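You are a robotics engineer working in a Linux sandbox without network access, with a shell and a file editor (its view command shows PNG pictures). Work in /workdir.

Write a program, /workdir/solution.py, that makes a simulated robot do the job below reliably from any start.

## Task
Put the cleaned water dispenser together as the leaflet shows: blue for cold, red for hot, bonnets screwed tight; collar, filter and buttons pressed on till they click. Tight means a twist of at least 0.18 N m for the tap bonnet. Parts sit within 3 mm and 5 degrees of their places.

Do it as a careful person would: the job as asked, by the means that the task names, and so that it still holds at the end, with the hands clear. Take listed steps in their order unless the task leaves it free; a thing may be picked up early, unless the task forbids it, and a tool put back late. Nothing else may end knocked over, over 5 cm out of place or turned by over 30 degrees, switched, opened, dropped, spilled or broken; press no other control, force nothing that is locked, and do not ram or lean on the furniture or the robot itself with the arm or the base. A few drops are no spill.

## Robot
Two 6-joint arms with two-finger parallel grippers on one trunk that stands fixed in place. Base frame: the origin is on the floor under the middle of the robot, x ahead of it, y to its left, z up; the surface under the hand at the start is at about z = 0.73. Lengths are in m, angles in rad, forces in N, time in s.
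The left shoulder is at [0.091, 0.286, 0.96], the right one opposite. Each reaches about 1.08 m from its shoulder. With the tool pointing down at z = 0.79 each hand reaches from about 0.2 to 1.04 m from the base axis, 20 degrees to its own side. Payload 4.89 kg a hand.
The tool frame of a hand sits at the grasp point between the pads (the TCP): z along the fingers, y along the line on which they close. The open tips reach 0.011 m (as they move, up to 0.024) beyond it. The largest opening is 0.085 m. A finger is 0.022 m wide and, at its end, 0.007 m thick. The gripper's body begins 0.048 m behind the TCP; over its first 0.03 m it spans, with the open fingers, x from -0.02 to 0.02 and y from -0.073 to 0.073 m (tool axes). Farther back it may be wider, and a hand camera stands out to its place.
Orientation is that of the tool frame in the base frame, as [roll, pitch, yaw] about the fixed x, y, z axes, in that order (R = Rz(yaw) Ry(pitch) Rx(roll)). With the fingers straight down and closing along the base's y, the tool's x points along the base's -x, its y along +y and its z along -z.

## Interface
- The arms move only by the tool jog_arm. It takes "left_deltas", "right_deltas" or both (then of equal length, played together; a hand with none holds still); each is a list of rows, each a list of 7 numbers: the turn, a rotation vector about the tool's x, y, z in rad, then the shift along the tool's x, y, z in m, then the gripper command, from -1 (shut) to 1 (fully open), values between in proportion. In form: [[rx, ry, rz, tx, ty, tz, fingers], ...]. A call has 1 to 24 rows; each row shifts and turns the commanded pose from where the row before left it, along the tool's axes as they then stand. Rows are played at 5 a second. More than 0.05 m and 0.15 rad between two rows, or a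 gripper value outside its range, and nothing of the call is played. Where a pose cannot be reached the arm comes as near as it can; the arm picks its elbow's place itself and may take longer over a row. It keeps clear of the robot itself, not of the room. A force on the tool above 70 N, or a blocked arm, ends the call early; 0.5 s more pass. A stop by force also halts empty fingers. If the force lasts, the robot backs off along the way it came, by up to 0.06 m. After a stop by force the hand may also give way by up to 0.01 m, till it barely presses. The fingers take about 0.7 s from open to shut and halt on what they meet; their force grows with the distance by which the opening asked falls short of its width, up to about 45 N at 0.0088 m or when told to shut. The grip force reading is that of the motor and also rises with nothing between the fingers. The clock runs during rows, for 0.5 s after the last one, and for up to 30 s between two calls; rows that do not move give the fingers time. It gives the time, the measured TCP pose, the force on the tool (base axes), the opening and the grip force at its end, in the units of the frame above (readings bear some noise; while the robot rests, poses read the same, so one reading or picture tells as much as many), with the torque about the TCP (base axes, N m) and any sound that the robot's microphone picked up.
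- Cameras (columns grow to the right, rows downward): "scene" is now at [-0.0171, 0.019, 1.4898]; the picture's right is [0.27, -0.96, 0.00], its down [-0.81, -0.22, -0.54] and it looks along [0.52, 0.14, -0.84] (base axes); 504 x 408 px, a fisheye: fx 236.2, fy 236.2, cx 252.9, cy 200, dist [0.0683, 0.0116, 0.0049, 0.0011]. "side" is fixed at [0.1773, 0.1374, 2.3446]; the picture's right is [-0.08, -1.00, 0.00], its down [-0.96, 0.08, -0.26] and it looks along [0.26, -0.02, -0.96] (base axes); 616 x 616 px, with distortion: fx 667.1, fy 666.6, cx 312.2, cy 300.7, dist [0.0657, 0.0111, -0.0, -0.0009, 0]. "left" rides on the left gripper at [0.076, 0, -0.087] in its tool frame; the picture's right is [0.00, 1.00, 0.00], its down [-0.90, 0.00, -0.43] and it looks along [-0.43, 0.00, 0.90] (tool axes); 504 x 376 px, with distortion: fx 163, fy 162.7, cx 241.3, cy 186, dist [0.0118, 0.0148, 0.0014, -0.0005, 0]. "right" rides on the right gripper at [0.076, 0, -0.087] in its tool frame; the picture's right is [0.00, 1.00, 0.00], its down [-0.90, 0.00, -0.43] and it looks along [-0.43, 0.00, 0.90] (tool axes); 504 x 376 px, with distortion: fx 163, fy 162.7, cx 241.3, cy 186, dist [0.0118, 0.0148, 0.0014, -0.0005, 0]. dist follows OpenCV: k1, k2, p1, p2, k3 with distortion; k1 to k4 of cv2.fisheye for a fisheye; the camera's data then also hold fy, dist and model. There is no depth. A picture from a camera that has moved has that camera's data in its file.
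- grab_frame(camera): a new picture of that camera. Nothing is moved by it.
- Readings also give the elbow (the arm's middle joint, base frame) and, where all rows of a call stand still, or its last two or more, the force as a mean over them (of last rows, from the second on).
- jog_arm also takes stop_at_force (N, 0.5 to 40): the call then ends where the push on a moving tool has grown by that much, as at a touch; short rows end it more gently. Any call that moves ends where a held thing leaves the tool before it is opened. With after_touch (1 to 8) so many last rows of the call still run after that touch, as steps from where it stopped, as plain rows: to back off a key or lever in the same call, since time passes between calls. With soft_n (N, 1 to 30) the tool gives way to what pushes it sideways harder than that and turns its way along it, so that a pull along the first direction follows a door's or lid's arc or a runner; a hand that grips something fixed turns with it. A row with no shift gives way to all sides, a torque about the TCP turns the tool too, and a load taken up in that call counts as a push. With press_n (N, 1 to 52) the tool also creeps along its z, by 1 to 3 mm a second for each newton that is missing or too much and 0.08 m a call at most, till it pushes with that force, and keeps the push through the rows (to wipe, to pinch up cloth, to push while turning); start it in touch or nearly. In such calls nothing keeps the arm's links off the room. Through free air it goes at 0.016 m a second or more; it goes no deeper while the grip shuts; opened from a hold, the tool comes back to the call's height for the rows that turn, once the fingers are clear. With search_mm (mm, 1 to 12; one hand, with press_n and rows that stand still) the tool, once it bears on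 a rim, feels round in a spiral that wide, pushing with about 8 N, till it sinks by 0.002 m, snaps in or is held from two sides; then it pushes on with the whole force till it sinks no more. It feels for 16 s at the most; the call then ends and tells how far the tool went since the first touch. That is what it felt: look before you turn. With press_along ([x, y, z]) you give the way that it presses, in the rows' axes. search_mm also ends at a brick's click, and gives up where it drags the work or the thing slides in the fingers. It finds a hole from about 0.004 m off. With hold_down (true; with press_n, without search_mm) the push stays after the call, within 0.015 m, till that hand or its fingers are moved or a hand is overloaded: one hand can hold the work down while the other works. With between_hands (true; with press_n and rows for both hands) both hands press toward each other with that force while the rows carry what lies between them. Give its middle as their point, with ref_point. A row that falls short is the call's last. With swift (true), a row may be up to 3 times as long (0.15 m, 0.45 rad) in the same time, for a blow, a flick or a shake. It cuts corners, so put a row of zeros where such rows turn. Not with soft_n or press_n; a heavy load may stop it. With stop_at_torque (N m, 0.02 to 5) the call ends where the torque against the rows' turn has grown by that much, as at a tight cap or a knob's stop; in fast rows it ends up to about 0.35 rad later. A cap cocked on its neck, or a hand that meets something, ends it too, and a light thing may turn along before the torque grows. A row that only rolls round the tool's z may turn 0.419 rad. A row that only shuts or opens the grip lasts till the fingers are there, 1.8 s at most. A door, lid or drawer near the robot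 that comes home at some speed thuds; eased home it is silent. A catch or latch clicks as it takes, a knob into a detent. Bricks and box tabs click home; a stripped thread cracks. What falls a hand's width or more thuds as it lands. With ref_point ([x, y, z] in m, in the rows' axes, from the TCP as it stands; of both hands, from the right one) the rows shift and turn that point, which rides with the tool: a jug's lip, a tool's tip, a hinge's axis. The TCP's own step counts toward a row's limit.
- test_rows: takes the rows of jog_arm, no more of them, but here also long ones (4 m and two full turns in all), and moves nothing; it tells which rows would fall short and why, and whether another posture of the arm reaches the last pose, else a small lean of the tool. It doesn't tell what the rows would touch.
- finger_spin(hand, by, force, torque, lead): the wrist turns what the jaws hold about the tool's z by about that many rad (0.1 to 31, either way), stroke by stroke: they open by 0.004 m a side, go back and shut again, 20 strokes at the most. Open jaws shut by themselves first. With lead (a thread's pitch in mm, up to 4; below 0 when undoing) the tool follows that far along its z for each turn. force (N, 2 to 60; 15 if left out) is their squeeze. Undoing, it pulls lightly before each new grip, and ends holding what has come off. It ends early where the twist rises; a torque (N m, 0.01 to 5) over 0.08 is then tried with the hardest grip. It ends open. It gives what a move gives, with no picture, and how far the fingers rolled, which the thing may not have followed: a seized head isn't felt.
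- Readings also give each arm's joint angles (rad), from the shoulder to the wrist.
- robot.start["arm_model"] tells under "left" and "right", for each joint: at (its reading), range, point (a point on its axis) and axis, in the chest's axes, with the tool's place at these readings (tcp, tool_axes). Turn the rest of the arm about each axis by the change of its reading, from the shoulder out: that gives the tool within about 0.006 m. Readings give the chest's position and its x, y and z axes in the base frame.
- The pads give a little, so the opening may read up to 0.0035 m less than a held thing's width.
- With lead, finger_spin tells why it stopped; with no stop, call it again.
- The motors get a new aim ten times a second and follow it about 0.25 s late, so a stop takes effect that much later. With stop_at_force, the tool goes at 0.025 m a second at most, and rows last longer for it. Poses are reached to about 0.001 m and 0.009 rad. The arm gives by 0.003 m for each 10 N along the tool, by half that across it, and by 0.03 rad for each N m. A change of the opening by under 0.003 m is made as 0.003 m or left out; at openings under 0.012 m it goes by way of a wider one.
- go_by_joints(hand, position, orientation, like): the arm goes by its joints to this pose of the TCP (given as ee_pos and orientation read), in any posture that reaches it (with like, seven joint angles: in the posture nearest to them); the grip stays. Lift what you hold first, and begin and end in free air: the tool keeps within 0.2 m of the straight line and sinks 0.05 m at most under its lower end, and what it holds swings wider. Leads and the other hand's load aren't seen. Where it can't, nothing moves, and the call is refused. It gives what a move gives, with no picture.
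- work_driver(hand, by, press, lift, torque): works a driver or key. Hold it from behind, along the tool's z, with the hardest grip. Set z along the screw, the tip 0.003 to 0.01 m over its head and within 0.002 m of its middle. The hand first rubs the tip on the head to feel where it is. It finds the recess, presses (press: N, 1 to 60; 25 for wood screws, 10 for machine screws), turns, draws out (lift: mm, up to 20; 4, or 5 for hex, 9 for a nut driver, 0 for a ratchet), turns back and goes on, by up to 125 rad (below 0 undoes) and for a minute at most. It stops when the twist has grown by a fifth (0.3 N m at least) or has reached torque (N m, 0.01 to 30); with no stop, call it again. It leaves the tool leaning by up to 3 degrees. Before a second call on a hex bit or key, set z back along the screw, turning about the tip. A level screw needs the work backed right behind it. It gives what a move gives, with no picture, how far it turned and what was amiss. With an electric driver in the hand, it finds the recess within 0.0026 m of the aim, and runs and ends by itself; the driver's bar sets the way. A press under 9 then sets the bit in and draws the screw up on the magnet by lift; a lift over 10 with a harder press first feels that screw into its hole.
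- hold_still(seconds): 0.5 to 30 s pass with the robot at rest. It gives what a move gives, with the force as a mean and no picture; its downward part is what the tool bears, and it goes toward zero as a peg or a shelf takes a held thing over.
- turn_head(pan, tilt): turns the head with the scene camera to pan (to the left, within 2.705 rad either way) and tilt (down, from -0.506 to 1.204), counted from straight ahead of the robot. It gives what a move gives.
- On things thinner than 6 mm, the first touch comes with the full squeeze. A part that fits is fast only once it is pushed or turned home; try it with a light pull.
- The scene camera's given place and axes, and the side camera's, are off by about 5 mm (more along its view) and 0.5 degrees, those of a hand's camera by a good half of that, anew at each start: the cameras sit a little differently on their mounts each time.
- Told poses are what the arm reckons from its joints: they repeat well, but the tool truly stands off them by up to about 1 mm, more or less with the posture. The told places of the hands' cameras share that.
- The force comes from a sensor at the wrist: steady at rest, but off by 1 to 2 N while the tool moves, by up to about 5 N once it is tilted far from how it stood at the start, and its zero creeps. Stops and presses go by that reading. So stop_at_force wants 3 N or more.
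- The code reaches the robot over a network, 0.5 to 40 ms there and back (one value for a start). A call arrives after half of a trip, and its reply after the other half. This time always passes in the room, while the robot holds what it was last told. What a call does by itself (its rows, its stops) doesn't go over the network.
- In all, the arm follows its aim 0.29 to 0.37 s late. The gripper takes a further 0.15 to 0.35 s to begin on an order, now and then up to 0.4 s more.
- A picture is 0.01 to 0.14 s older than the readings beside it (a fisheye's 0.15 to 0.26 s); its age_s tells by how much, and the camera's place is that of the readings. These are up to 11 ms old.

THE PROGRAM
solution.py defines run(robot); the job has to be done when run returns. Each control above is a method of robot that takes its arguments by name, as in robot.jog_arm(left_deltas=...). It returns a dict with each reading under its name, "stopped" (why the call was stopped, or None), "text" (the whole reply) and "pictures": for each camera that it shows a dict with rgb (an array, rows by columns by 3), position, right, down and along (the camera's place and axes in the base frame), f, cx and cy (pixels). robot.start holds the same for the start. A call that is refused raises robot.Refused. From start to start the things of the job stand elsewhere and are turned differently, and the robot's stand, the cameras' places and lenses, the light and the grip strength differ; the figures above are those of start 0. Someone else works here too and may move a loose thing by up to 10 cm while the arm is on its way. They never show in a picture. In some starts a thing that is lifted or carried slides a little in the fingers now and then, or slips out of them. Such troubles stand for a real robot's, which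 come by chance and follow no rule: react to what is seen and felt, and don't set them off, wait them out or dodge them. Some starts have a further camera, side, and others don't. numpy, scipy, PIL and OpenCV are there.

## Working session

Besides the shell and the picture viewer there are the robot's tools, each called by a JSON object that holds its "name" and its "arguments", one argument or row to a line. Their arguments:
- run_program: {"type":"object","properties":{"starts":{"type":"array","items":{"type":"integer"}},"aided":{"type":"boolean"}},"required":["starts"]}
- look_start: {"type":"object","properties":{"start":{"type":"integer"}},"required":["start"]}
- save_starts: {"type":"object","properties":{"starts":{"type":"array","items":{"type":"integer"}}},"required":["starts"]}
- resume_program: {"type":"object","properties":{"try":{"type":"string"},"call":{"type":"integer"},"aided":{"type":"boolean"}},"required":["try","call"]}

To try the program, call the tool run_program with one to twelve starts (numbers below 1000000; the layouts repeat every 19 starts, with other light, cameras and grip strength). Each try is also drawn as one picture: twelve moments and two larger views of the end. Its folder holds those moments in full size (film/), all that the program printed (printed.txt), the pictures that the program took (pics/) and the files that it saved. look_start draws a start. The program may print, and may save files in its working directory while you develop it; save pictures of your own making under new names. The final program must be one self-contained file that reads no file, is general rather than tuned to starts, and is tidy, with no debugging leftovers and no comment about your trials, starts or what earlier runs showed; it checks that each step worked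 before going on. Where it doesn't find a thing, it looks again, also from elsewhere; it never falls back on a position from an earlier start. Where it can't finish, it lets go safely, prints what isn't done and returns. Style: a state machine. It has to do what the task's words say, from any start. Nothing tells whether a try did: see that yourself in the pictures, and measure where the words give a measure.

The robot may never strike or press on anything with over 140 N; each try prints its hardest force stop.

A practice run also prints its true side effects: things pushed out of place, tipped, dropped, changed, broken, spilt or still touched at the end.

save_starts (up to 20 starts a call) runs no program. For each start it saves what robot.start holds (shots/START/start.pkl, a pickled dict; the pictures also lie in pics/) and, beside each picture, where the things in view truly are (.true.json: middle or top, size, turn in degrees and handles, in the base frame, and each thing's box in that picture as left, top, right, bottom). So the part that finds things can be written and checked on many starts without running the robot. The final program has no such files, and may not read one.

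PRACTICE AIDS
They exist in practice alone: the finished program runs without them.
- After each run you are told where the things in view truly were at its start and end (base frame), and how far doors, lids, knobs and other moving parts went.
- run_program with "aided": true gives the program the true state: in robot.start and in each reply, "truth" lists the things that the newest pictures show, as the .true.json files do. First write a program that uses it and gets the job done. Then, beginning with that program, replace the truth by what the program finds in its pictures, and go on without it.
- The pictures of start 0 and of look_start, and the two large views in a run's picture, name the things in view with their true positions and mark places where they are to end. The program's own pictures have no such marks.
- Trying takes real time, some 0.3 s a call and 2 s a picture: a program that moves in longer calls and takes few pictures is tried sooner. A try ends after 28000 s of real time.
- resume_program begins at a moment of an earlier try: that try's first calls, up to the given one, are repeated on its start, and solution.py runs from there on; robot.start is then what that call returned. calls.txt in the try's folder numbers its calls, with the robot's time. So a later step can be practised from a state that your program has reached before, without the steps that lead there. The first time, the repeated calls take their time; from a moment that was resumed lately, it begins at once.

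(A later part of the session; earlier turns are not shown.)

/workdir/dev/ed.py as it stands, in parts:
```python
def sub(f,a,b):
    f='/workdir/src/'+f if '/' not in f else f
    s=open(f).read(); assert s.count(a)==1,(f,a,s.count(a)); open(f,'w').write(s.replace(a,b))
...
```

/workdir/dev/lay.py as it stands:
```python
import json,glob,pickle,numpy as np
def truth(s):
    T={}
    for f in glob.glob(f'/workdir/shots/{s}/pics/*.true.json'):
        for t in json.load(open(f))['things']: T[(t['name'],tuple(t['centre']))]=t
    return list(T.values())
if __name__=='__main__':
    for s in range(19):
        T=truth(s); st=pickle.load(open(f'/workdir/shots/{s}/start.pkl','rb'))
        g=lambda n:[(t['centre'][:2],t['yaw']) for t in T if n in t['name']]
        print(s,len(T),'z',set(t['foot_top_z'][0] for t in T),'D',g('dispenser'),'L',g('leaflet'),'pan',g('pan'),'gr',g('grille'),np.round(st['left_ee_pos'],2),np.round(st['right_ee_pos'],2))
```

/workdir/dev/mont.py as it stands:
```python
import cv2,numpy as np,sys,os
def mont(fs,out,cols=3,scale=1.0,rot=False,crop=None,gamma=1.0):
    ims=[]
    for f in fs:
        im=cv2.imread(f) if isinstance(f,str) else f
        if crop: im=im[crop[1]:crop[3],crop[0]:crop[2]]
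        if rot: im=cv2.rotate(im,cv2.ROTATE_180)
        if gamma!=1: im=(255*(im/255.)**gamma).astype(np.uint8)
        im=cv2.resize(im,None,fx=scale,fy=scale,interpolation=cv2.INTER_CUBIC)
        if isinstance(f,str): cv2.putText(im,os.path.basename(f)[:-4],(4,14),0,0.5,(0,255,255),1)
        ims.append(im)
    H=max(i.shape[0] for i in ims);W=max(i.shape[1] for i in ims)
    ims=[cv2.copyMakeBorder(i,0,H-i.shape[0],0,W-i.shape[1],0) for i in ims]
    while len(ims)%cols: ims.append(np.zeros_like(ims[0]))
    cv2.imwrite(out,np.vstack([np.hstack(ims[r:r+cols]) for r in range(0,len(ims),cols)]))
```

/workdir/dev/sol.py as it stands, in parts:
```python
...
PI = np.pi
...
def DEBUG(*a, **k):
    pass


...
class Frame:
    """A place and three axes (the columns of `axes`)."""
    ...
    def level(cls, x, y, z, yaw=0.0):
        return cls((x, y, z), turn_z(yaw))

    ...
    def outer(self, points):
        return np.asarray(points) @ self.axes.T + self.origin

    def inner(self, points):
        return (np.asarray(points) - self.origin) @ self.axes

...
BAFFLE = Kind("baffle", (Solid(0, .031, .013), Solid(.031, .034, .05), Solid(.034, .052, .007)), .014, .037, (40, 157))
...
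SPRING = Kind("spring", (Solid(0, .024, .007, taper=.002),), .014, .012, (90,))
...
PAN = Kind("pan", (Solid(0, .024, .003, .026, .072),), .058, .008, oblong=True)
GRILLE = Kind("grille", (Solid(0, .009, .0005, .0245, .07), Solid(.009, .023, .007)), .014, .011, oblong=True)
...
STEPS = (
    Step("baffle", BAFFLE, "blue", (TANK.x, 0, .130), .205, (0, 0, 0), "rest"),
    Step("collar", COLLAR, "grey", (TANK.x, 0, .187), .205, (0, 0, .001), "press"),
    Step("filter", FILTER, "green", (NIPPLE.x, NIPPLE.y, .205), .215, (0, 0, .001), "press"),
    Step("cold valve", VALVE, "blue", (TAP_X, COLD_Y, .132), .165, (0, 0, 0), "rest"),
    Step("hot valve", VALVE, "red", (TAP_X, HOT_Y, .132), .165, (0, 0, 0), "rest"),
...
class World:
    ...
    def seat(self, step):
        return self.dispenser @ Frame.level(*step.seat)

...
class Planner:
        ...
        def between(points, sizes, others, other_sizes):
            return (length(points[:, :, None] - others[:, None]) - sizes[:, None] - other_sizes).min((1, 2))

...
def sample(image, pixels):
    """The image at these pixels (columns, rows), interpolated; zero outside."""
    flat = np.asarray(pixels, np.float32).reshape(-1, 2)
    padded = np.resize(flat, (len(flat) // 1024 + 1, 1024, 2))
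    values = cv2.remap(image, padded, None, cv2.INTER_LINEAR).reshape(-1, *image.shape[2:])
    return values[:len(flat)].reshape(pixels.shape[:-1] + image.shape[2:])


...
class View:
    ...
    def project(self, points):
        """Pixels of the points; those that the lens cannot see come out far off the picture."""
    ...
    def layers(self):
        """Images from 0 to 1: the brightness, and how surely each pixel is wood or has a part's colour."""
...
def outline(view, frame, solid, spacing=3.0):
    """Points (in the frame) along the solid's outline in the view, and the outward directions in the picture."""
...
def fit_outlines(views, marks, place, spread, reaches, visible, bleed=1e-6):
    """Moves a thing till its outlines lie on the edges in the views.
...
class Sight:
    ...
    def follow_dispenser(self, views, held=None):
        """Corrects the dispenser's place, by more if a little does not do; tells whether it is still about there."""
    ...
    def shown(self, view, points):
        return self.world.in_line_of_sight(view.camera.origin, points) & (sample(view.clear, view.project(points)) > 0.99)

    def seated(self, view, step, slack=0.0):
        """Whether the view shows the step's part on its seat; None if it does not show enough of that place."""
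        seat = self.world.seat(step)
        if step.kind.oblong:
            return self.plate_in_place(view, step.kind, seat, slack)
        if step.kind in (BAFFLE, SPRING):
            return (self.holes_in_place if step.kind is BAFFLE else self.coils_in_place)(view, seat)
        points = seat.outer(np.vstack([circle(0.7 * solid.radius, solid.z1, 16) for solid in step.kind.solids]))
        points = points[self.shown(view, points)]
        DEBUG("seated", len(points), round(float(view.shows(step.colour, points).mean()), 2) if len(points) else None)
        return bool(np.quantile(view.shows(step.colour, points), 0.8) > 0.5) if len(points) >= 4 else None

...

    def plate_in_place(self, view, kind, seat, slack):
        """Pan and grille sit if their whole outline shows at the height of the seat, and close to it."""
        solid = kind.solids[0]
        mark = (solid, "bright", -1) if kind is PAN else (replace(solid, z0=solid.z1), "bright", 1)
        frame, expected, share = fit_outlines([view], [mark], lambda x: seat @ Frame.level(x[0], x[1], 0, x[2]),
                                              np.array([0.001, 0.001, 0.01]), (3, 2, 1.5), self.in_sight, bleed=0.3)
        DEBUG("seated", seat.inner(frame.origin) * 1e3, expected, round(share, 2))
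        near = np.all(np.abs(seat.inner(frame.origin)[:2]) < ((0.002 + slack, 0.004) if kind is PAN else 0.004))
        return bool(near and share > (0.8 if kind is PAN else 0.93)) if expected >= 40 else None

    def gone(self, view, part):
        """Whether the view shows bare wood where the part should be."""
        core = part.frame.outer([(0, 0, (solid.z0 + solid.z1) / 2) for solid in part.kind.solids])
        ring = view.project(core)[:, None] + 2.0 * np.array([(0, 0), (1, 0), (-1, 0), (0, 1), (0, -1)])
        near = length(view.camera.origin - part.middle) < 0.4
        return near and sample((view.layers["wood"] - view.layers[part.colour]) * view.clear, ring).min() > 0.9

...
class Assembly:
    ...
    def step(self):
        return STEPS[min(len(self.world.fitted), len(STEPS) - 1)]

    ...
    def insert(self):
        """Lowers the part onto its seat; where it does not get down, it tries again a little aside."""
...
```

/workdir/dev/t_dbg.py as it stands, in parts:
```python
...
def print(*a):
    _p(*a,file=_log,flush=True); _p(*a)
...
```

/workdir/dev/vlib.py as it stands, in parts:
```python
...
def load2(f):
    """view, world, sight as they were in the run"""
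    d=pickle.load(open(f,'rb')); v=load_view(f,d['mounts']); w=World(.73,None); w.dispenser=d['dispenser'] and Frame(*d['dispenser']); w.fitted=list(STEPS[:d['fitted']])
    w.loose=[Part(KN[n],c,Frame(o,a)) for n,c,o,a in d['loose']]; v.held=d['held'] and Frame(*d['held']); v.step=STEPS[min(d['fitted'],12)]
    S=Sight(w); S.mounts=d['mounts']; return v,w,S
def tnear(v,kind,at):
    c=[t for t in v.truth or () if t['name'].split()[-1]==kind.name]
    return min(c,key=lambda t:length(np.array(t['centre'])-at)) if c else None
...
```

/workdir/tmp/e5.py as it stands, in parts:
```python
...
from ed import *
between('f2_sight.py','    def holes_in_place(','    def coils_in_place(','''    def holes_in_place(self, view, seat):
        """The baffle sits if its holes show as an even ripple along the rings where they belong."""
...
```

```bash
cd /workdir; cat src/c_arm.py src/e_motion.py
```

```text
# ------------------------------------------------------------------------------------------------
# Model of the arms
# ------------------------------------------------------------------------------------------------
# A pose is [x, y, z, yaw, lean]: the jaws always close along a level line, and the tool leans about
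# that line. With yaw 0 the camera is on the robot's side; a positive lean turns the camera upward.

FULL_OPENING = 0.085
PAD_HALF_WIDTH = 0.011
CAMERA = (0.076, 0.0, -0.087)


def tool_axes(poses):
    poses = np.asarray(poses)
    cy, sy, cl, sl = np.cos(poses[..., 3]), np.sin(poses[..., 3]), np.cos(poses[..., 4]), np.sin(poses[..., 4])
    return np.stack([np.stack([-cl * cy, -cl * sy, sl], -1), np.stack([-sy, cy, 0 * cy], -1),
                     np.stack([-sl * cy, -sl * sy, -cl], -1)], -1)


def tool_frame(pose):
    return Frame(pose[:3], tool_axes(pose))


def raised(pose, height):
    return np.asarray(pose) + np.multiply.outer(height, (0, 0, 1.0, 0, 0))


def leaned(pose, angle, pivot):
    """The pose, leaning further by this angle about a point."""
    further = pose + (0, 0, 0, 0, angle * np.sign(pose[4]))
    further[:3] = pivot - tool_axes(further) @ tool_frame(pose).inner(pivot)
    return further


def following(pose, moved):
    """The pose, shifted and turned on the table along with a thing that has been `moved`."""
    return np.r_[moved.outer(pose[:3]), pose[3] + moved.yaw, pose[4]]


def tip_depth(opening):
    """How far the fingertips reach beyond the TCP."""
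    return np.sqrt(.0575 ** 2 - (opening / 2 - .0057) ** 2) - .033


def chain(a, b, count):
    return np.linspace(np.asarray(a, float), np.asarray(b, float), count)


@functools.lru_cache(maxsize=64)
def hand_spheres(opening):
    """Rows of x, y, z, radius, slack in the tool frame. The pads' slack lets them come closer to things."""
    pad, tip = opening / 2, tip_depth(opening)
    joint = np.array([pad + .0075, tip - .0445])
    knuckle = joint + (.018, -.0065)
    swing = 0.57 - np.arcsin((pad - .0057) / .0575)
    crank = np.array([.0306 + .0318 * np.cos(swing), -.0835 + .0318 * np.sin(swing)])
    links = ((chain((pad + .0005, tip), (pad + .007, tip), 2), (-.011, .011), 0.0, .003),
             (chain((pad + .004, tip - .004), (pad + .004, tip - .036), 5), (-.007, 0, .007), .004, .003),
             (chain((pad + .007, tip - .018), knuckle, 5), (-.007, .007), .0055, .001),
             (chain(knuckle, crank, 7)[1:], (-.0075, .0075), .006, 0.0),
             (chain(crank, (.0306, -.0835), 3)[1:], (-.008, .008), .008, 0.0),
             (chain(joint, (.0132, -.0775), 5)[:-1], (-.0135, .0135), .006, 0.0))
    fingers = [(x, side * y, z, radius, slack) for line, across, radius, slack in links
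               for y, z in line for x in across for side in (-1, 1)]
    body = [(0, y, -.068, .021) for y in (-.022, 0, .022)] + [(0, y, -.10, .033) for y in (-.012, .012)]
    body += [(0, 0, -.125, .042), (0, 0, -.16, .046), (0, 0, -.20, .048), (0, 0, -.235, .05), (0, 0, -.265, .05),
             (.082, -.006, -.10, .024), (.082, .006, -.10, .024), (.055, 0, -.115, .017),
             (-.043, -.005, -.098, .02), (-.043, .005, -.098, .02), (-.043, 0, -.112, .022)]
    return np.array(fingers + [(*sphere, 0.0) for sphere in body])


def part_spheres(kind, frame):
    """Spheres round a part whose foot has this frame."""
    spheres = []
    for solid in kind.solids:
        radius = min(solid.radius + solid.dx, max((solid.z1 - solid.z0) / 2, .005))
        rims = solid.corners[32::2] if solid.radius + solid.dy > 2 * radius else np.zeros((1, 3))
        rims = rims - np.sign(rims) * radius * 0.7
        for z in np.arange(solid.z0, solid.z1, 1.5 * radius) + min(radius, (solid.z1 - solid.z0) / 2):
            for share in (1.0, 0.4) if solid.dy else (1.0,):
                spheres += [(*frame.outer((x, y * share, min(z, solid.z1))), radius * 1.2, 0.0) for x, y, _ in rims]
    return np.array(spheres)


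class ArmModel:
    """Inverse kinematics and the room that the links take, for the posture with the elbow up."""

    def __init__(self, model, chest):
        points, tcp = np.array(model["point"]), np.array(model["tcp"])
        self.base = np.array(chest) + points[0]
        self.inward = -np.sign(self.base[1])
        across = np.array(model["axis"][1])
        along = [p - across * (p @ across) for p in points - points[0]]
        self.upper, self.fore = length(along[3]), length(along[4] - along[3])
        self.offset = (points[5] - points[0]) @ across
        self.link = abs((points[6] - points[5]) @ model["axis"][5])
        self.tool = abs((tcp - points[5]) @ model["axis"][6])

    def solve(self, poses):
        """Joint angles and places for each pose, and its `ease`: the least room to a limit, in rad."""
        axes = tool_axes(poses)
        wrist = poses[:, :3] - self.tool * axes[:, :, 2]
        to = wrist - self.base
        radial = np.sqrt(np.maximum(to[:, 0] ** 2 + to[:, 1] ** 2 - self.offset ** 2, 1e-6))
        heading = np.arctan2(to[:, 1], to[:, 0]) - np.arctan2(self.offset, radial)
        ahead = np.stack([np.cos(heading), np.sin(heading), 0 * heading], -1)
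        across = np.cross(UP, ahead)
        link = np.cross(axes[:, :, 2], across)
        square = length(link)
        link /= np.maximum(square, 1e-6)[:, None]
        link_ahead = np.sum(link * ahead, -1)
        r, h = radial - self.link * link_ahead, to[:, 2] - self.link * link[:, 2]
        cosine = (r * r + h * h - self.upper ** 2 - self.fore ** 2) / (2 * self.upper * self.fore)
        bend = np.arccos(np.clip(cosine, -1, 1))
        rise = np.arctan2(r, h) - np.arctan2(self.fore * np.sin(bend), self.upper + self.fore * np.cos(bend))
        nod = rise + bend - np.arctan2(-link[:, 2], link_ahead)
        roll = np.arctan2(np.sum(link * axes[:, :, 1], -1), -np.sum(link * axes[:, :, 0], -1))
        ease = np.min([bend - 0.2, 2.6 - bend, 3.0 - np.abs(roll), square - 0.3, nod - 0.1, 3.3 - nod,
                       1.3 - np.abs(heading), 4 * (radial - 0.2)], axis=0)
        elbow = self.base + self.upper * (np.sin(rise)[:, None] * ahead + np.cos(rise)[:, None] * UP)
        return dict(ease=ease, bend=bend, yaw=heading - roll, elbow=elbow, wrist=wrist, link=link,
                    inward=self.inward * across)

    def unwound(self, poses):
        """The same poses, with the yaw that lies within the range of the last joint."""
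        poses = np.array(poses, float)
        flat = poses.reshape(-1, 5)
        yaw = self.solve(flat)["yaw"]
        flat[:, 3] = yaw + wrap(flat[:, 3] - yaw)
        return poses

    def link_spheres(self, joints):
        """Centres (poses, spheres, 3) and radii of spheres round the links."""
        inward, elbow, wrist, link = (joints[name] for name in ("inward", "elbow", "wrist", "link"))
        knee = wrist - self.link * link
        pieces = ((self.base + .138 * inward, elbow + .138 * inward, 9, .056),
                  (elbow + .15 * inward, elbow, 4, .066),
                  (elbow, knee - .127 * inward, 11, .047),
                  (knee - .145 * inward, knee, 5, .05),
                  (knee - .015 * link, wrist + .015 * link, 4, .05))
        return (np.concatenate([chain(a, b, count) for a, b, count, _ in pieces]).swapaxes(0, 1),
                np.concatenate([np.full(count, radius) for _, _, count, radius in pieces]))


# ------------------------------------------------------------------------------------------------
# Moving the hands
# ------------------------------------------------------------------------------------------------

class Link:
    """Calls the robot, and keeps its latest readings and the sounds that it has heard."""

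    def __init__(self, robot):
        self.robot, self.reply, self.sounds = robot, robot.start, []

    def call(self, control, **arguments):
        try:
            self.reply = getattr(self.robot, control)(**arguments)
        except self.robot.Refused as refusal:
            raise Trouble(f"{control} was refused: {refusal}")
        self.sounds += [line for line in self.reply["text"].splitlines() if line.startswith("heard")]
        return self.reply


class Hand:
    """One arm with its gripper. Every move starts from the measured pose."""

    def __init__(self, link, side):
        self.link, self.side = link, side
        self.model = ArmModel(link.robot.start["arm_model"][side], link.robot.start["chest position"])
        self.fingers = 2 * min(self.width / FULL_OPENING, 1.0) - 1

    def reading(self, name):
        return np.array(self.link.reply[f"{self.side}_{name}"], float)

    @property
    def width(self):
        return float(self.reading("gripper_width"))

    @property
    def frame(self):
        return Frame(self.reading("ee_pos"), Rotation.from_euler("xyz", self.reading("orientation")).as_matrix())

    @property
    def pose(self):
        frame = self.frame
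        return self.model.unwound([*frame.origin, frame.yaw, np.arctan2(frame.axes[2, 0], -frame.axes[2, 2])])

    def picture(self):
        return self.link.robot.grab_frame(camera=self.side)["pictures"][self.side]

    def rows(self, frames):
        steps = (a.inverse() @ b for a, b in zip([self.frame] + frames, frames))
        return [[*Rotation.from_matrix(step.axes).as_rotvec().tolist(), *step.origin.tolist(), float(self.fingers)]
                for step in steps]

    def play(self, rows, **options):
        """Plays the rows; returns why they were stopped, or None."""
        for first in range(0, len(rows), 24):
            stopped = self.link.call("jog_arm", **{f"{self.side}_deltas": rows[first:first + 24]}, **options)["stopped"]
            if stopped and "left the tool" in stopped:
                raise Slip("it slipped out of the fingers")
            if stopped:
                return stopped
        return None

    def still(self, count):
        return [[0.0] * 6 + [float(self.fingers)]] * count

    def trace(self, waypoints, stride):
        """Tool frames along straight lines through the waypoints, `stride` apart at most."""
        frames, last = [], self.pose
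        for pose in waypoints:
            count = max(span(last, pose) / stride, np.abs(pose[3:] - last[3:]).sum() / 0.13)
            frames += [tool_frame(p) for p in chain(last, pose, int(count) + 2)[1:]]
            last = pose
        return frames

    def can_follow(self, waypoints):
        frames = self.trace(waypoints, 0.04)
        picked = [frames[k] for k in np.unique(np.linspace(0, len(frames) - 1, 24).round().astype(int))]
        try:
            return "short" not in self.link.robot.test_rows(**{f"{self.side}_deltas": self.rows(picked)})["text"]
        except self.link.robot.Refused:
            return False

    def move(self, waypoints, stride=0.025):
        """Goes through free air, and comes to rest."""
        stopped = self.play(self.rows(self.trace(waypoints, stride)) + self.still(2))
        if stopped or span(self.pose, waypoints[-1]) > 0.012:
            raise Trouble(f"the {self.side} hand did not get there: {stopped or 'out of reach'}")

    def shift(self, offset, stride=0.01):
        frame, count = self.frame, int(length(offset) / stride) + 1
        return self.rows([Frame(frame.origin + np.multiply(offset, k / count), frame.axes) for k in range(1, count + 1)])

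    def rise(self, height):
        stopped = height and self.play(self.shift(height * UP) + self.still(2))
        if stopped:
            raise Trouble(f"the {self.side} hand could not rise: {stopped}")

    def settle(self, pose, tolerance=0.0003):
        """Comes to the pose finely. The joints have play, so each try ends on the same way down."""
        radial = (pose[:3] - self.model.base) * (1, 1, 0)
        aside = np.r_[np.cross(UP, radial) * 0.002 / length(radial), 0, 0]
        for _ in range(5):
            self.move([raised(pose, 0.007) + aside, raised(pose, 0.004), raised(pose, 0.0015), pose], 0.006)
            if length(self.pose[:2] - pose[:2]) < tolerance:
                break

    def feel(self, offset, force=4.0, stride=0.003):
        """Moves by the offset unless it meets something on the way; tells whether it did."""
        stopped = self.play(self.shift(offset, stride), stop_at_force=force)
        if stopped and "as was asked" not in stopped:
            raise Trouble(f"the {self.side} hand was stopped: {stopped}")
        return bool(stopped)

    def press(self, force, rows=None, **options):
        """Pushes straight down with this force."""
        return self.play(rows or self.still(5), press_n=force, press_along=(-self.frame.axes[2]).tolist(), **options)

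    def open(self, width):
        self.fingers = 2 * width / FULL_OPENING - 1
        self.play(self.still(2))

    def shut(self):
        self.open(0.0)
```

```bash
cd /workdir; cat tmp/g2.py; echo ------; cat tmp/f1.py; echo -----; cat dev/vlib.py; echo ----; cat dev/reg.py; echo ---; cat dev/mk.sh; cat dev/keep.sh; ls runs | head -60; du -sh .
```

```text
import sys; sys.path.insert(0,'/workdir/dev')
from vlib import *
for f in sorted(glob.glob('/workdir/runs/02[56]_*/*_check_grille.pkl')):
    v,w,S=load2(f); S.follow_dispenser([v]); seat=w.seat(STEPS[12]); t=tnear(v,GRILLE,seat.origin)
    solid=GRILLE.solids[0]; top=replace(solid,z0=solid.z1)
    frame, expected, share = fit_outlines([v], [(top,'lit',1)], lambda x: seat @ Frame.level(x[0], x[1], 0, x[2]), np.array([0.001, 0.001, 0.01]), (3, 2, 1.5), S.in_sight, bleed=0.3)
    import sol; pts,out=sol.outline(v,frame,top); P=frame.outer(pts); keep=S.shown(v,P)&(sample(v.clear,v.project(P)+4*out)>.99)
    prof=sample(v.layers['lit'],v.project(P)[:,None]+np.arange(-3,3.1,.5)[:,None]*out[:,None])[keep]
    ratio=prof[:,6:].min(1)/prof[:,:6].max(1)
    print(f[14:30],t and t['centre'][2],expected,round(share,2),[round(float(ndimage.median_filter(ratio,k,mode='wrap').max()),2) for k in (5,7,9,13)])
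------
import sys; sys.path.insert(0,'/workdir/dev')
import sol; L=[]; sol.DEBUG=lambda *a,**k: print(a[:5]) if a[0]=='follow' else 0
from vlib import *
ims=[]
for f in sorted(glob.glob('/workdir/runs/026_start157/*_inspect_spring.pkl'))[:3]:
    v,w,S=load2(f); p=target(v,w); t=tnear(v,SPRING,p.middle); print(f,p.middle,np.degrees(p.frame.tilt),t and t['centre'])
    for layer in (None,'grey','wood'): ims.append(crop(v,p.middle,30,300,layer,[(p.frame,p.kind.solids,(0,255,0))]))
    print(S.follow(v,p,True))
show(ims,3)
-----
from sol import *
import pickle,glob,os,time,sys
from mont import mont
from lay import truth
np.set_printoptions(precision=2,suppress=True,linewidth=170)
def load_view(f,mounts):
    d=pickle.load(open(f,'rb')); p=d['pic']; r=d['read']; p['rgb']=cv2.imdecode(p['rgb'],1)[...,::-1]
    side=min(('left','right'),key=lambda h:length(np.array(r[h+'_ee_pos'])-p['position']))
    tool=Frame(r[side+'_ee_pos'],Rotation.from_euler('xyz',r[side+'_orientation']).as_matrix())
    v=View(p,tool,r[side+'_gripper_width'],mounts[side]); v.side=side; v.truth=d.get('truth'); v.name=os.path.basename(f)[:-4]; v.tool=tool; v.read=r
    return v
def load_run(d,pat='*'):
    mounts={h:np.zeros(6) for h in ('left','right')}
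    return [load_view(f,mounts) for f in sorted(glob.glob(f'/workdir/runs/{d}/{pat}.pkl'))],mounts
def bgr(v): return v.rgb[...,::-1].astype(np.uint8).copy()
def outline(im,mask,col):
    c,_=cv2.findContours((mask>0.5).astype(np.uint8),cv2.RETR_LIST,cv2.CHAIN_APPROX_NONE); cv2.drawContours(im,c,-1,col,1); return im
def show(ims,cols,scale=1.0): mont(ims,'/workdir/tmp/a.png',cols,scale)
KN={k.name:k for k in (BAFFLE,COLLAR,FILTER,VALVE,SPRING,BONNET,BUTTON,PAN,GRILLE)}
def load2(f):
    """view, world, sight as they were in the run"""
    d=pickle.load(open(f,'rb')); v=load_view(f,d['mounts']); w=World(.73,None); w.dispenser=d['dispenser'] and Frame(*d['dispenser']); w.fitted=list(STEPS[:d['fitted']])
    w.loose=[Part(KN[n],c,Frame(o,a)) for n,c,o,a in d['loose']]; v.held=d['held'] and Frame(*d['held']); v.step=STEPS[min(d['fitted'],12)]
    S=Sight(w); S.mounts=d['mounts']; return v,w,S
def tnear(v,kind,at):
    c=[t for t in v.truth or () if t['name'].split()[-1]==kind.name]
    return min(c,key=lambda t:length(np.array(t['centre'])-at)) if c else None
def target(v,w):
    return min([p for p in w.loose if p.kind is v.step.kind and p.colour==v.step.colour],key=lambda p:length(p.middle-v.tool.origin))
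def crop(v,at,r,size=250,layer=None,solids=(),gamma=1.0,text=None):
    c=v.project(np.asarray(at,float)); im=bgr(v) if layer is None else cv2.cvtColor((v.layers[layer]*255).astype(np.uint8),cv2.COLOR_GRAY2BGR)
    k=size/(2*r); M=np.array([[k,0,size/2-k*c[0]],[0,k,size/2-k*c[1]]]); im=cv2.warpAffine(im,M,(size,size),flags=cv2.INTER_CUBIC)
    if gamma!=1: im=(255*(im/255.)**gamma).astype(np.uint8)
    for frame,sos,col in solids:
        for so in sos: cv2.polylines(im,[cv2.convexHull(np.round((v.project(frame.outer(so.corners))@M[:,:2]+M[:,2])*4).astype(np.int32))],True,col,1,cv2.LINE_AA,2)
    if text: cv2.putText(im,text,(3,13),0,.42,(0,255,0))
    return im
def load_world(f):
    d=pickle.load(open(f,'rb')); C=Clutter(.73); C.fill(np.unpackbits(d['field'])[:np.prod(C.SHAPE)].reshape(C.SHAPE)>0,d['tabletop']>0); F=lambda x:x and Frame(*x)
    w=World(.73,C,F(d['dispenser']),[Part(KN[n],c,Frame(o,a)) for n,c,o,a in d['loose']],list(STEPS[:d['fitted']]),d['sides'])
    P=Planner(w,{s:ArmModel(d['start']['arm_model'][s],d['start']['chest position']) for s in PARKING},PARKING); return w,P,d
----
"""replay every search: python reg.py GLOB 'old=>new' ..."""
import sys,types,collections,multiprocessing as mp
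src=open('/workdir/dev/sol.py').read()
for e in sys.argv[2:]:
    a,b=e.split('=>'); assert a in src,a; src=src.replace(a,b)
m=types.ModuleType('sol'); sys.modules['sol']=m; exec(src,m.__dict__)
from vlib import *
cv2.setNumThreads(1)
def group(f):
    n=int(os.path.basename(f)[6:9]); fs=[g for g in sorted(glob.glob(os.path.dirname(f)+'/*.pkl')) if int(os.path.basename(g)[:3])<=n]
    fs=list(itertools.takewhile(lambda g:any(s in g for s in('_survey_','_calibrate_','_search_')),fs[::-1]))[::-1]
    k=max([i for i in range(1,len(fs)) if '_survey_' in fs[i] and '_survey_' not in fs[i-1]],default=0); return fs[k:][-24:]
def replay(f):
    fs=group(f); w,P,d=load_world(f); mounts=pickle.load(open(fs[-1],'rb'))['mounts']; S=Sight(w)
    nx=[g for g in sorted(glob.glob(os.path.dirname(f)+'/*.pkl')) if g>fs[-1]]
    if nx: mounts=pickle.load(open(nx[0],'rb'))['mounts']
    V=[load_view(g,mounts) for g in fs]; w.loose=[]; S.find_parts(V)
    if w.missing(): S.find_parts(V)
    S.find_clutter(V); return w,S,V
def one(f):
    w,S,V=replay(f); T={(t['name'],tuple(np.round(t['centre'],2))):t for v in V for t in v.truth or ()}; T=list(T.values())
    on=[t for t in T if t['name'].split()[-1] in KN and .7<t['centre'][2]<.8 and length(w.dispenser.inner(t['centre'])[:2]-(.145,0))>.02]; out=[]; E=[]; sc=[]
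    for p in w.loose:
        c=[t for t in on if t['name'].split()[-1]==p.kind.name and length(p.middle-t['centre'])<.012]
        if not c: out.append(f'FALSE {p.kind.name} {p.middle[:2]} {p.score:.2f}'); continue
        on=[t for t in on if t not in c]; E.append(length((p.middle-c[0]['centre'])[:2])*1e3); sc.append((p.kind.name,p.score)); a,b=np.degrees(p.frame.tilt),c[0]['tilt']
        if abs(np.sin(np.radians(a))-np.sin(np.radians(b)))>.2: out.append(f'TILT {p.kind.name} {a:.0f} true {b}')
    out+=[f"MISS {t['name']} {t['centre']} {t['tilt']}" for t in on]
    occ=w.clutter.cells[w.clutter.field<0][:-1]; ex=[t['centre'] for t in T if 'leaf' in t['name'] or 'wipes' in t['name']]
    ghost=np.sum(np.min([length(occ[:,:2]-c[:2]) for c in ex]+[np.ones(len(occ))],0)>.27)
    return f[14:26]+f[-14:-10],out,E,sc,ghost,len(occ)
if __name__=='__main__':
    fs=sorted(glob.glob(f'/workdir/runs/{sys.argv[1]}/world_*search.pk')); E=[]; SC=collections.defaultdict(list); G=[]
    for n,out,e,sc,g,o in mp.Pool(2).imap(one,fs):
        E+=e; G.append((g,o)); [SC[k].append(s) for k,s in sc]
        if out or g>150: print(n,'ghost',g,out)
    print(len(fs),'searches; err mean %.2f max %.1f'%(np.mean(E),np.max(E)),'ghost,occ',np.mean(G,0),{k:(round(min(s),2),round(np.median(s),2)) for k,s in SC.items()})
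---
#!/bin/bash
# mk.sh [injection table]
cd /workdir
if [ -n "$1" ]; then python - "$1" <<'P'
import sys; open('tmp/inj.py','w').write(open('dev/t_inj.py').read().replace('@FLIP@',sys.argv[1]))
P
python dev/build.py dev/t_dbg.py tmp/inj.py; else python dev/build.py dev/t_dbg.py; fi
python -c "import ast;ast.parse(open('solution.py').read())"
#!/bin/bash
# keep.sh RUN : copies the logs, drops the tool's duplicate pictures
cd /workdir; for d in runs/$1_*; do cp $d/log.txt logs/$(basename $d).txt; rm -rf $d/pics; done; du -sh runs; date
002_start1
003_start0
004_start0
006_start0
007_start0
008_start0
009_start0
010_start0
011_start0
012_start0
013_start0
014_start0
014_start13
015_start0
016_start0
017_start0
018_start0
019_start1
019_start13
019_start2
019_start3
019_start6
019_start7
020_start10
020_start11
020_start2
020_start3
020_start4
020_start5
020_start8
020_start9
021_start0
021_start3
022_start0
022_start3
022_start4
023_start100
023_start101
023_start106
023_start107
023_start108
023_start109
023_start110
023_start111
023_start112
023_start95
023_start98
023_start99
024_start114
024_start115
024_start116
024_start117
024_start118
024_start121
024_start122
024_start123
024_start124
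024_start127
024_start128
024_start129
686M	.
```

```bash
cd /workdir; cat dev/debug*.py 2>/dev/null | head -150; ls dev; cat dev/build.py; cat tmp/s3.py
```

```text
acc.py
ba0.py
bias.py
build.py
ds.py
ed.py
keep.sh
lay.py
lg.sh
m1.py
m10.py
m11.py
m12.py
m13.py
m14.py
m15.py
m16.py
m2.py
m3.py
m4.py
m5.py
m6.py
m7.py
m8.py
m9.py
mk.sh
mont.py
offline.py
pm.py
reg.py
sol.py
st.py
t_collect.py
t_dbg.py
t_inj.py
t_lib.py
t_pan.py
t_rec.py
t_resume.py
t_truth.py
vis0.py
vlib.py
x_lib.py
import glob,sys
parts=sorted(glob.glob('/workdir/src/*.py'))
src=''.join(open(f).read() for f in parts)
extra=''.join(open(f).read() for f in sys.argv[1:])
open('/workdir/solution.py','w').write(src+('\n\n'+extra if extra else ''))
open('/workdir/dev/sol.py','w').write(src)
import sys; sys.path.insert(0,'/workdir/dev')
from vlib import *
import collections
R=collections.defaultdict(collections.Counter)
for f in sorted(glob.glob('/workdir/runs/025_*/*_check_*.pkl')):
    v,w,S=load2(f); n=len(w.fitted)
    R[STEPS[n].kind.name,'pos'][S.seated(v,STEPS[n])]+=1
    if n<12:
        w.fitted.append(STEPS[n]); R[STEPS[n+1].kind.name,'neg'][S.seated(v,STEPS[n+1])]+=1
for k in sorted(R): print(k,dict(R[k]))
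```

```bash
cd /workdir; export OMP_NUM_THREADS=1 OPENBLAS_NUM_THREADS=1; cat dev/t_dbg.py; python tmp/g2.py
```

```text
import pickle, time as _time
np.set_printoptions(precision=1,suppress=True,linewidth=170)
_p=print; _log=open('log.txt','w'); G=dict(truth=None,n=0,state='',job=None,t0=_time.process_time())
def print(*a):
    _p(*a,file=_log,flush=True); _p(*a)
def log(*a): _p(*a,file=_log,flush=True)
def _picture(self):
    r=self.link.robot.grab_frame(camera=self.side); p=r['pictures'][self.side]; G['truth']=r.get('truth'); G['n']+=1; job=G['job']
    if G['state']!='debug' or G.get('save'):
        pickle.dump({'pic':dict(p,rgb=cv2.imencode('.jpg',p['rgb'][...,::-1],[cv2.IMWRITE_JPEG_QUALITY,97,cv2.IMWRITE_JPEG_SAMPLING_FACTOR,cv2.IMWRITE_JPEG_SAMPLING_FACTOR_444])[1]),'truth':G['truth'],'mounts':job.sight.mounts,'dispenser':job.world.dispenser and (job.world.dispenser.origin,job.world.dispenser.axes),
                 'held':job.held and (job.held.origin,job.held.axes),'fitted':len(job.world.fitted),'loose':[(q.kind.name,q.colour,q.frame.origin,q.frame.axes) for q in job.world.loose],
                 'read':{k:v for k,v in self.link.reply.items() if k not in('pictures','truth','arm_model')}},open(f"{G['n']:03d}_{G.get('save') or G['state']}_{job.step.kind.name}.pkl",'wb'))
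    return p
Hand.picture=_picture
def _near(kind,at):
    c=[t for t in G['truth'] or () if t['name'].split()[-1]==kind.name]
    return min(c,key=lambda t:length(np.array(t['centre'])-at)) if c else None
def _dtruth():
    for t in G['truth'] or ():
        if 'dispenser' in t['name']:
            a=np.radians(t['yaw'])-PI/2; c=t['centre']; return Frame.level(c[0]-.045*np.cos(a),c[1]-.045*np.sin(a),0.73,a)
def _peek(job,save=None):
    st=G['state']; G['state']='debug'; G['save']=save; job.hand.picture(); G['state']=st; G['save']=None
def _dump(job,tag):
    w=job.world; F=lambda f:f and (f.origin,f.axes)
    pickle.dump(dict(field=np.packbits(w.clutter.field<0),tabletop=w.clutter.tabletop.astype(np.float16),sides=w.sides,dispenser=F(w.dispenser),fitted=len(w.fitted),loose=[(q.kind.name,q.colour,*F(q.frame)) for q in w.loose],
       poses={s:h.pose for s,h in job.hands.items()},held=F(job.held),start={k:job.link.robot.start[k] for k in('arm_model','chest position')}),open(f"world_{G['n']:03d}_{tag}.pk",'wb'))
def DEBUG(tag,*a,job=None,part=None):
    job=G['job']=job or G['job']; aided='truth' in job.link.robot.start
    if tag=='state':
        last,G['state']=G['state'],a[0]; t=round(job.link.reply['time'])
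        if last=='search':
            _dump(job,'search'); D=_dtruth()
            log('SEARCHED t',t,'views',len(job.views),'parts',len(job.world.loose),'D err',D and D.inner(job.world.dispenser.origin)*1e3,[f'{q.kind.name[:3]}{round(np.degrees(q.frame.tilt)) or ""} {q.score:.2f}' for q in job.world.loose],{s:m*1e3 for s,m in job.sight.mounts.items()})
        if a[0]=='inspect': pl=job.plan; log(job.step.label,'t',t,'cpu',round(_time.process_time()-G['t0']),pl.side,'cost',round(pl.cost,1),'lean',round(np.degrees(pl.pick[4])),round(np.degrees(pl.place[4])),f'SPOT {job.part.kind.name} {job.part.middle[:2]*100} tilt {np.degrees(job.part.frame.tilt):.0f} -> {pl.spot.origin[:2]*100} tilt {np.degrees(pl.spot.tilt):.0f} w {pl.grasp.width*1e3:.0f}' if pl.spot else '')
        if a[0]=='choose' and last=='set_down' and job.carries in(2,5): _dump(job,'choose')
        if a[0]=='recover': _dump(job,'recover'); log('   in',last,'call',G['calls'],'pic',G['n'],'at t',t,'D',job.world.dispenser and job.world.dispenser.inner(job.hand.pose[:3])*1e3,'w',job.hand.width,job.link.sounds[-1:])
    elif tag=='follow':
        t=_near(part.kind,part.middle)
        log('   follow',*a[1:],'err',t and (part.middle-t['centre'])@job.hand.frame.axes*1e3,t and t['tilt'] or '')
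    elif tag in('held','aligned'):
        if aided:
            _peek(job,tag); c=job.carried; t=_near(c.kind,c.middle); D=_dtruth()
            if t: log('  ',tag,'true-believed (tool)',(t['centre']-c.middle)@job.hand.frame.axes*1e3,'tilt',t['tilt'],'true off seat (D)',(D.inner(t['centre'])-job.step.seat-job.step.short)[:2]*1e3 if D and tag=='aligned' else '')
    elif tag=='done':
        if aided:
            _peek(job,tag); k=job.step.kind; at=job.world.seat(job.step).origin+k.height/2*UP; t=_near(k,at); D=_dtruth()
            log('   DONE',t and D and (D.inner(t['centre'])-job.step.seat-k.height/2*UP)*1e3,'tilt',t and t['tilt'],job.link.sounds[job.quiet:])
    elif tag=='no route':
        _dump(job,'noroute'); log('   no route',a[0],a[1]*1e3,a[2]*1e3)
    else: log('  ',tag,*a)
_call=Link.call; _T0=_time.time()
class Watchdog(BaseException): pass
def _guarded(self,control,**k):
    G['calls']=G.get('calls',0)+1
    if G['calls']>1800 or G.get('n',0)>500: raise Watchdog('too long')
    return _call(self,control,**k)
Link.call=_guarded
_run=run
def run(robot):
    try: _run(robot)
    except Watchdog: print('WATCHDOG')
025_start114/260 0.76 109 1.0 [0.27, 0.26, 0.25, 0.25]
025_start118/135 0.76 107 1.0 [0.49, 0.49, 0.49, 0.49]
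025_start123/175 0.76 109 1.0 [0.45, 0.45, 0.44, 0.44]
025_start134/179 0.76 107 1.0 [0.47, 0.46, 0.46, 0.46]
025_start135/150 0.76 110 1.0 [0.48, 0.48, 0.48, 0.47]
025_start140/233 0.76 109 1.0 [0.45, 0.44, 0.44, 0.43]
025_start143/196 0.76 109 1.0 [0.43, 0.43, 0.42, 0.42]
025_start147/238 0.76 106 1.0 [0.43, 0.43, 0.43, 0.42]
026_start152/121 0.76 108 1.0 [0.45, 0.44, 0.43, 0.43]
026_start153/139 0.76 105 1.0 [0.46, 0.46, 0.46, 0.46]
026_start154/124 0.76 108 1.0 [0.39, 0.39, 0.38, 0.38]
026_start155/114 0.76 98 1.0 [0.4, 0.4, 0.4, 0.4]
026_start156/115 0.765 109 0.94 [0.85, 0.83, 0.75, 0.72]
026_start157/155 0.76 100 0.96 [0.73, 0.63, 0.63, 0.63]
026_start158/170 0.765 107 0.82 [1.15, 1.05, 1.03, 0.97]
026_start158/171 0.765 108 0.83 [1.14, 1.04, 1.02, 0.97]
026_start158/173 0.76 109 1.0 [0.5, 0.48, 0.48, 0.47]
026_start159/112 0.765 108 0.74 [1.22, 1.22, 1.2, 1.19]
026_start159/113 0.765 91 0.74 [1.0, 1.0, 1.0, 0.99]
026_start159/115 0.76 107 1.0 [0.44, 0.43, 0.43, 0.43]
026_start160/124 0.76 107 1.0 [0.42, 0.42, 0.42, 0.41]
026_start161/111 0.76 109 1.0 [0.49, 0.48, 0.48, 0.47]
026_start162/108 0.76 109 1.0 [0.37, 0.37, 0.37, 0.37]
026_start163/112 0.76 106 1.0 [0.35, 0.35, 0.35, 0.34]
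```

```bash
cd /workdir; export OMP_NUM_THREADS=1 OPENBLAS_NUM_THREADS=1; cat dev/ed.py; cat > tmp/e1.py <<'E'
import sys; sys.path.insert(0,'/workdir/dev')
from ed import *
between('f2_sight','    def plate_in_place','    def gone','''    def fit_plate(self, view, seat, solid, sign):
        return fit_outlines([view], [(solid, "bright", sign)], lambda x: seat @ Frame.level(x[0], x[1], 0, x[2]),
                            np.array([0.001, 0.001, 0.01]), (3, 2, 1.5), self.in_sight, bleed=0.3)

    def pan_in_place(self, view, seat, slack):
        """The pan sits if its outline shows at the height of the seat, and close to it."""
        frame, expected, share = self.fit_plate(view, seat, PAN.solids[0], -1)
        DEBUG("seated", seat.inner(frame.origin) * 1e3, expected, round(share, 2))
        near = np.all(np.abs(seat.inner(frame.origin)[:2]) < (0.002 + slack, 0.004))
        return bool(near and share > 0.8) if expected >= 40 else None

    def grille_in_place(self, view, seat):
        """The grille sits if its outline shows at the height of the seat, with the pan's dark rim all round it."""
        top = replace(GRILLE.solids[0], z0=GRILLE.solids[0].z1)
        frame, expected, share = self.fit_plate(view, seat, top, 1)
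        points, outward = outline(view, frame, top)
        if expected < 0.7 * len(points):
            return None
        pixels = view.project(frame.outer(points))[:, None] + np.arange(-3, 3.1, 0.5)[:, None] * outward[:, None]
        light = sample(view.layers["lit"], pixels[self.shown(view, frame.outer(points))])
        rim = ndimage.median_filter(light[:, 6:].min(1) / (light[:, :6].max(1) + 1e-6), 7, mode="wrap")
        DEBUG("seated", seat.inner(frame.origin) * 1e3, expected, len(points), round(share, 2), round(float(rim.max()), 2))
        return bool(np.all(np.abs(seat.inner(frame.origin)) < 0.004) and share > 0.93 and rim.max() < 0.68)

''')
sub('f2_sight','''        if step.kind.oblong:
            return self.plate_in_place(view, step.kind, seat, slack)
        if step.kind in (BAFFLE, SPRING):
            return (self.holes_in_place if step.kind is BAFFLE else self.coils_in_place)(view, seat)
''','''        tests = {BAFFLE: self.holes_in_place, SPRING: self.coils_in_place, GRILLE: self.grille_in_place,
                 PAN: functools.partial(self.pan_in_place, slack=slack)}
        if step.kind in tests:
            return tests[step.kind](view, seat)
''')
E
python tmp/e1.py; dev/mk.sh; cat > tmp/g3.py <<'E'
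import sys; sys.path.insert(0,'/workdir/dev')
import sol; sol.DEBUG=lambda *a,**k: print('  ',a[1:],end='') if a[0]=='seated' else 0
from vlib import *
for f in sorted(glob.glob('/workdir/runs/02[56]_*/*_check_grille.pkl')):
    v,w,S=load2(f); S.follow_dispenser([v]); seat=w.seat(STEPS[12]); t=tnear(v,GRILLE,seat.origin)
    print(f[14:30],t and t['centre'][2],S.seated(v,STEPS[12]))
E
python tmp/g3.py
```

```text
def sub(f,a,b):
    f='/workdir/src/'+f if '/' not in f else f
    s=open(f).read(); assert s.count(a)==1,(f,a,s.count(a)); open(f,'w').write(s.replace(a,b))
def between(f,a,b,new):
    f='/workdir/src/'+f if '/' not in f else f
    s=open(f).read(); assert s.count(a)==1,(f,a,s.count(a)); i=s.index(a); j=s.index(b,i+1) if b else len(s); open(f,'w').write(s[:i]+new+s[j:])
   (array([ 3.83, -0.29,  0.  ]), np.int64(109), np.float64(1.0))025_start114/260 0.76 True
   (array([-0.99,  1.21,  0.  ]), np.int64(107), np.float64(1.0))025_start118/135 0.76 True
   (array([3.24, 0.09, 0.  ]), np.int64(109), np.float64(1.0))025_start123/175 0.76 True
   (array([-0.14, -1.54,  0.  ]), np.int64(107), np.float64(1.0))025_start134/179 0.76 True
   (array([-0.16,  2.4 ,  0.  ]), np.int64(110), np.float64(1.0))025_start135/150 0.76 True
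   (array([-0.6 , -0.09,  0.  ]), np.int64(109), np.float64(1.0))025_start140/233 0.76 True
   (array([-1.35,  2.11,  0.  ]), np.int64(109), np.float64(1.0))025_start143/196 0.76 True
   (array([-1.18,  2.23,  0.  ]), np.int64(106), np.float64(1.0))025_start147/238 0.76 True
   (array([2.89, 0.79, 0.  ]), np.int64(108), np.float64(1.0))026_start152/121 0.76 True
   (array([0.52, 1.55, 0.  ]), np.int64(105), np.float64(0.99))026_start153/139 0.76 True
   (array([-1.69,  2.09,  0.  ]), np.int64(108), np.float64(1.0))026_start154/124 0.76 True
   (array([-1.24,  2.12,  0.  ]), np.int64(98), np.float64(1.0))026_start155/114 0.76 True
   (array([-2.71, -0.63,  0.  ]), np.int64(109), np.float64(0.94))026_start156/115 0.765 True
   (array([-0.9 ,  0.11,  0.  ]), np.int64(100), np.float64(0.96))026_start157/155 0.76 True
   (array([-1.08, -0.26,  0.  ]), np.int64(107), np.float64(0.81))026_start158/170 0.765 False
   (array([-0.37, -0.16,  0.  ]), np.int64(108), np.float64(0.83))026_start158/171 0.765 False
   (array([-2.22,  2.78,  0.  ]), np.int64(109), np.float64(1.0))026_start158/173 0.76 True
   (array([-1.62, -0.56,  0.  ]), np.int64(108), np.float64(0.72))026_start159/112 0.765 False
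   (array([ 0.99, -1.44,  0.  ]), np.int64(91), np.float64(0.67))026_start159/113 0.765 False
   (array([ 0.55, -0.35,  0.  ]), np.int64(107), np.float64(1.0))026_start159/115 0.76 True
   (array([ 2.8 , -0.71,  0.  ]), np.int64(107), np.float64(1.0))026_start160/124 0.76 True
   (array([ 2.13, -2.39,  0.  ]), np.int64(109), np.float64(1.0))026_start161/111 0.76 True
   (array([-0.31,  1.28,  0.  ]), np.int64(109), np.float64(1.0))026_start162/108 0.76 True
   (array([ 0.75, -0.22,  0.  ]), np.int64(106), np.float64(1.0))026_start163/112 0.76 TrueTraceback (most recent call last):
  File "/workdir/tmp/e1.py", line 3, in <module>
    between('f2_sight','    def plate_in_place','    def gone','''    def fit_plate(self, view, seat, solid, sign):
    ~~~~~~~^^^^^^^^^^^^^^^^^^^^^^^^^^^^^^^^^^^^^^^^^^^^^^^^^^^^^^^^^^^^^^^^^^^^^^^^^^^^^^^^^^^^^^^^^^^^^^^^^^^^^^^^
            return fit_outlines([view], [(solid, "bright", sign)], lambda x: seat @ Frame.level(x[0], x[1], 0, x[2]),
            ^^^^^^^^^^^^^^^^^^^^^^^^^^^^^^^^^^^^^^^^^^^^^^^^^^^^^^^^^^^^^^^^^^^^^^^^^^^^^^^^^^^^^^^^^^^^^^^^^^^^^^^^^
    ...<21 lines>...
    
    
    ''')
    ^^^^
  File "/workdir/dev/ed.py", line 6, in between
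    s=open(f).read(); assert s.count(a)==1,(f,a,s.count(a)); i=s.index(a); j=s.index(b,i+1) if b else len(s); open(f,'w').write(s[:i]+new+s[j:])
      ~~~~^^^
FileNotFoundError: [Errno 2] No such file or directory: '/workdir/src/f2_sight'
```

```bash
cd /workdir; export OMP_NUM_THREADS=1 OPENBLAS_NUM_THREADS=1; sed -i "s/'f2_sight'/'f2_sight.py'/" tmp/e1.py; python tmp/e1.py; dev/mk.sh; cat > tmp/g3.py <<'E'
import sys; sys.path.insert(0,'/workdir/dev')
import sol; sol.DEBUG=lambda *a,**k: print(a[1],*a[2:],end=' ') if a[0]=='seated' else 0
from vlib import *
def dt(v):
    for t in v.truth:
        if 'dispenser' in t['name']:
            a=np.radians(t['yaw'])-PI/2; c=t['centre']; return Frame.level(c[0]-.045*np.cos(a),c[1]-.045*np.sin(a),0.73,a)
for f in sorted(glob.glob('/workdir/runs/02[56]_*/*_check_grille.pkl')):
    v,w,S=load2(f); S.follow_dispenser([v]); seat=w.seat(STEPS[12]); t=tnear(v,GRILLE,seat.origin); p=tnear(v,PAN,seat.origin); D=dt(v)
    print(f[14:30],t and t['centre'][2],S.seated(v,STEPS[12]),'true',t and (D.inner(t['centre'])[:2]-(.145,0))*1e3,p and (D.inner(p['centre'])[:2]-(.145,0))*1e3, D.inner(w.dispenser.origin)[:2]*1e3)
E
python tmp/g3.py
```

```text
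[ 3.83 -0.29  0.  ] 109 109 1.0 0.26 025_start114/260 0.76 True true [0. 2.] [-1.  2.] [-0.48  0.37]
[-0.99  1.21  0.  ] 107 107 1.0 0.49 025_start118/135 0.76 True true [-1.02 -1.73] [0.02 0.25] [-1.21  2.54]
[3.24 0.09 0.  ] 109 109 1.0 0.45 025_start123/175 0.76 True true [0.   0.75] [-1.    0.73] [ 0.73 -0.91]
[-0.14 -1.54  0.  ] 107 107 1.0 0.46 025_start134/179 0.76 True true [ 0. -2.] [ 0. -2.] [-0.75 -0.39]
[-0.16  2.4   0.  ] 110 110 1.0 0.48 025_start135/150 0.76 True true [-1.  3.] [-1.  1.] [-1.09  0.35]
[-0.6  -0.09  0.  ] 109 109 1.0 0.44 025_start140/233 0.76 True true [ 0. -1.] [-1. -0.] [0.52 0.79]
[-1.35  2.11  0.  ] 109 109 1.0 0.43 025_start143/196 0.76 True true [-1.  2.] [-1.  1.] [-0.11  0.95]
[-1.18  2.23  0.  ] 106 106 1.0 0.43 025_start147/238 0.76 True true [-1. -1.] [-1. -1.] [-1.43  0.02]
[2.89 0.79 0.  ] 108 108 1.0 0.44 026_start152/121 0.76 True true [-0.  2.] [-1. -0.] [-1.21 -0.23]
[0.52 1.55 0.  ] 105 105 0.99 0.46 026_start153/139 0.76 True true [ 0. -0.] [-1. -0.] [-0.57  0.25]
[-1.69  2.09  0.  ] 108 108 1.0 0.39 026_start154/124 0.76 True true [-1.95  2.29] [-0.96  1.27] [-0.73  0.06]
[-1.24  2.12  0.  ] 98 114 1.0 0.4 026_start155/114 0.76 True true [-1.  0.] [-1. -1.] [1.09 0.23]
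[-2.71 -0.63  0.  ] 109 109 0.94 0.84 026_start156/115 0.765 False true [-0.96 -1.27] [0.   0.75] [ 0.47 -0.75]
[-0.9   0.11  0.  ] 100 108 0.96 0.63 026_start157/155 0.76 True true [-0.68 -1.07] [-0.68 -1.07] [-1.36  1.5 ]
[-1.08 -0.26  0.  ] 107 107 0.81 1.05 026_start158/170 0.765 False true [-1. -0.] [-1. -0.] [0.3  0.25]
[-0.37 -0.16  0.  ] 108 108 0.83 1.09 026_start158/171 0.765 False true [-1. -0.] [-1. -0.] [0.3  0.25]
[-2.22  2.78  0.  ] 109 109 1.0 0.48 026_start158/173 0.76 True true [-1.  2.] [-1. -0.] [0.3  0.25]
[-1.62 -0.56  0.  ] 108 108 0.72 1.22 026_start159/112 0.765 False true [ 0.02 -0.25] [0.   0.75] [-0.91 -1.95]
026_start159/113 0.765 None true [ 0.02 -0.25] [0.   0.75] [-0.91 -1.95]
[ 0.55 -0.35  0.  ] 107 107 1.0 0.43 026_start159/115 0.76 True true [ 0.02 -0.25] [0.   0.75] [-0.91 -1.95]
[ 2.8  -0.71  0.  ] 107 107 1.0 0.42 026_start160/124 0.76 True true [-1. -0.] [-1. -0.] [-0.75 -0.03]
[ 2.13 -2.39  0.  ] 109 109 1.0 0.48 026_start161/111 0.76 True true [-0.96 -1.27] [-0.98 -0.27] [-0.93 -0.58]
[-0.31  1.28  0.  ] 109 109 1.0 0.37 026_start162/108 0.76 True true [-1.  2.] [0. 1.] [-0.23  0.25]
[ 0.75 -0.22  0.  ] 106 106 1.0 0.35 026_start163/112 0.76 True true [-1. -0.] [-1. -0.] [-0.69  0.94]
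```

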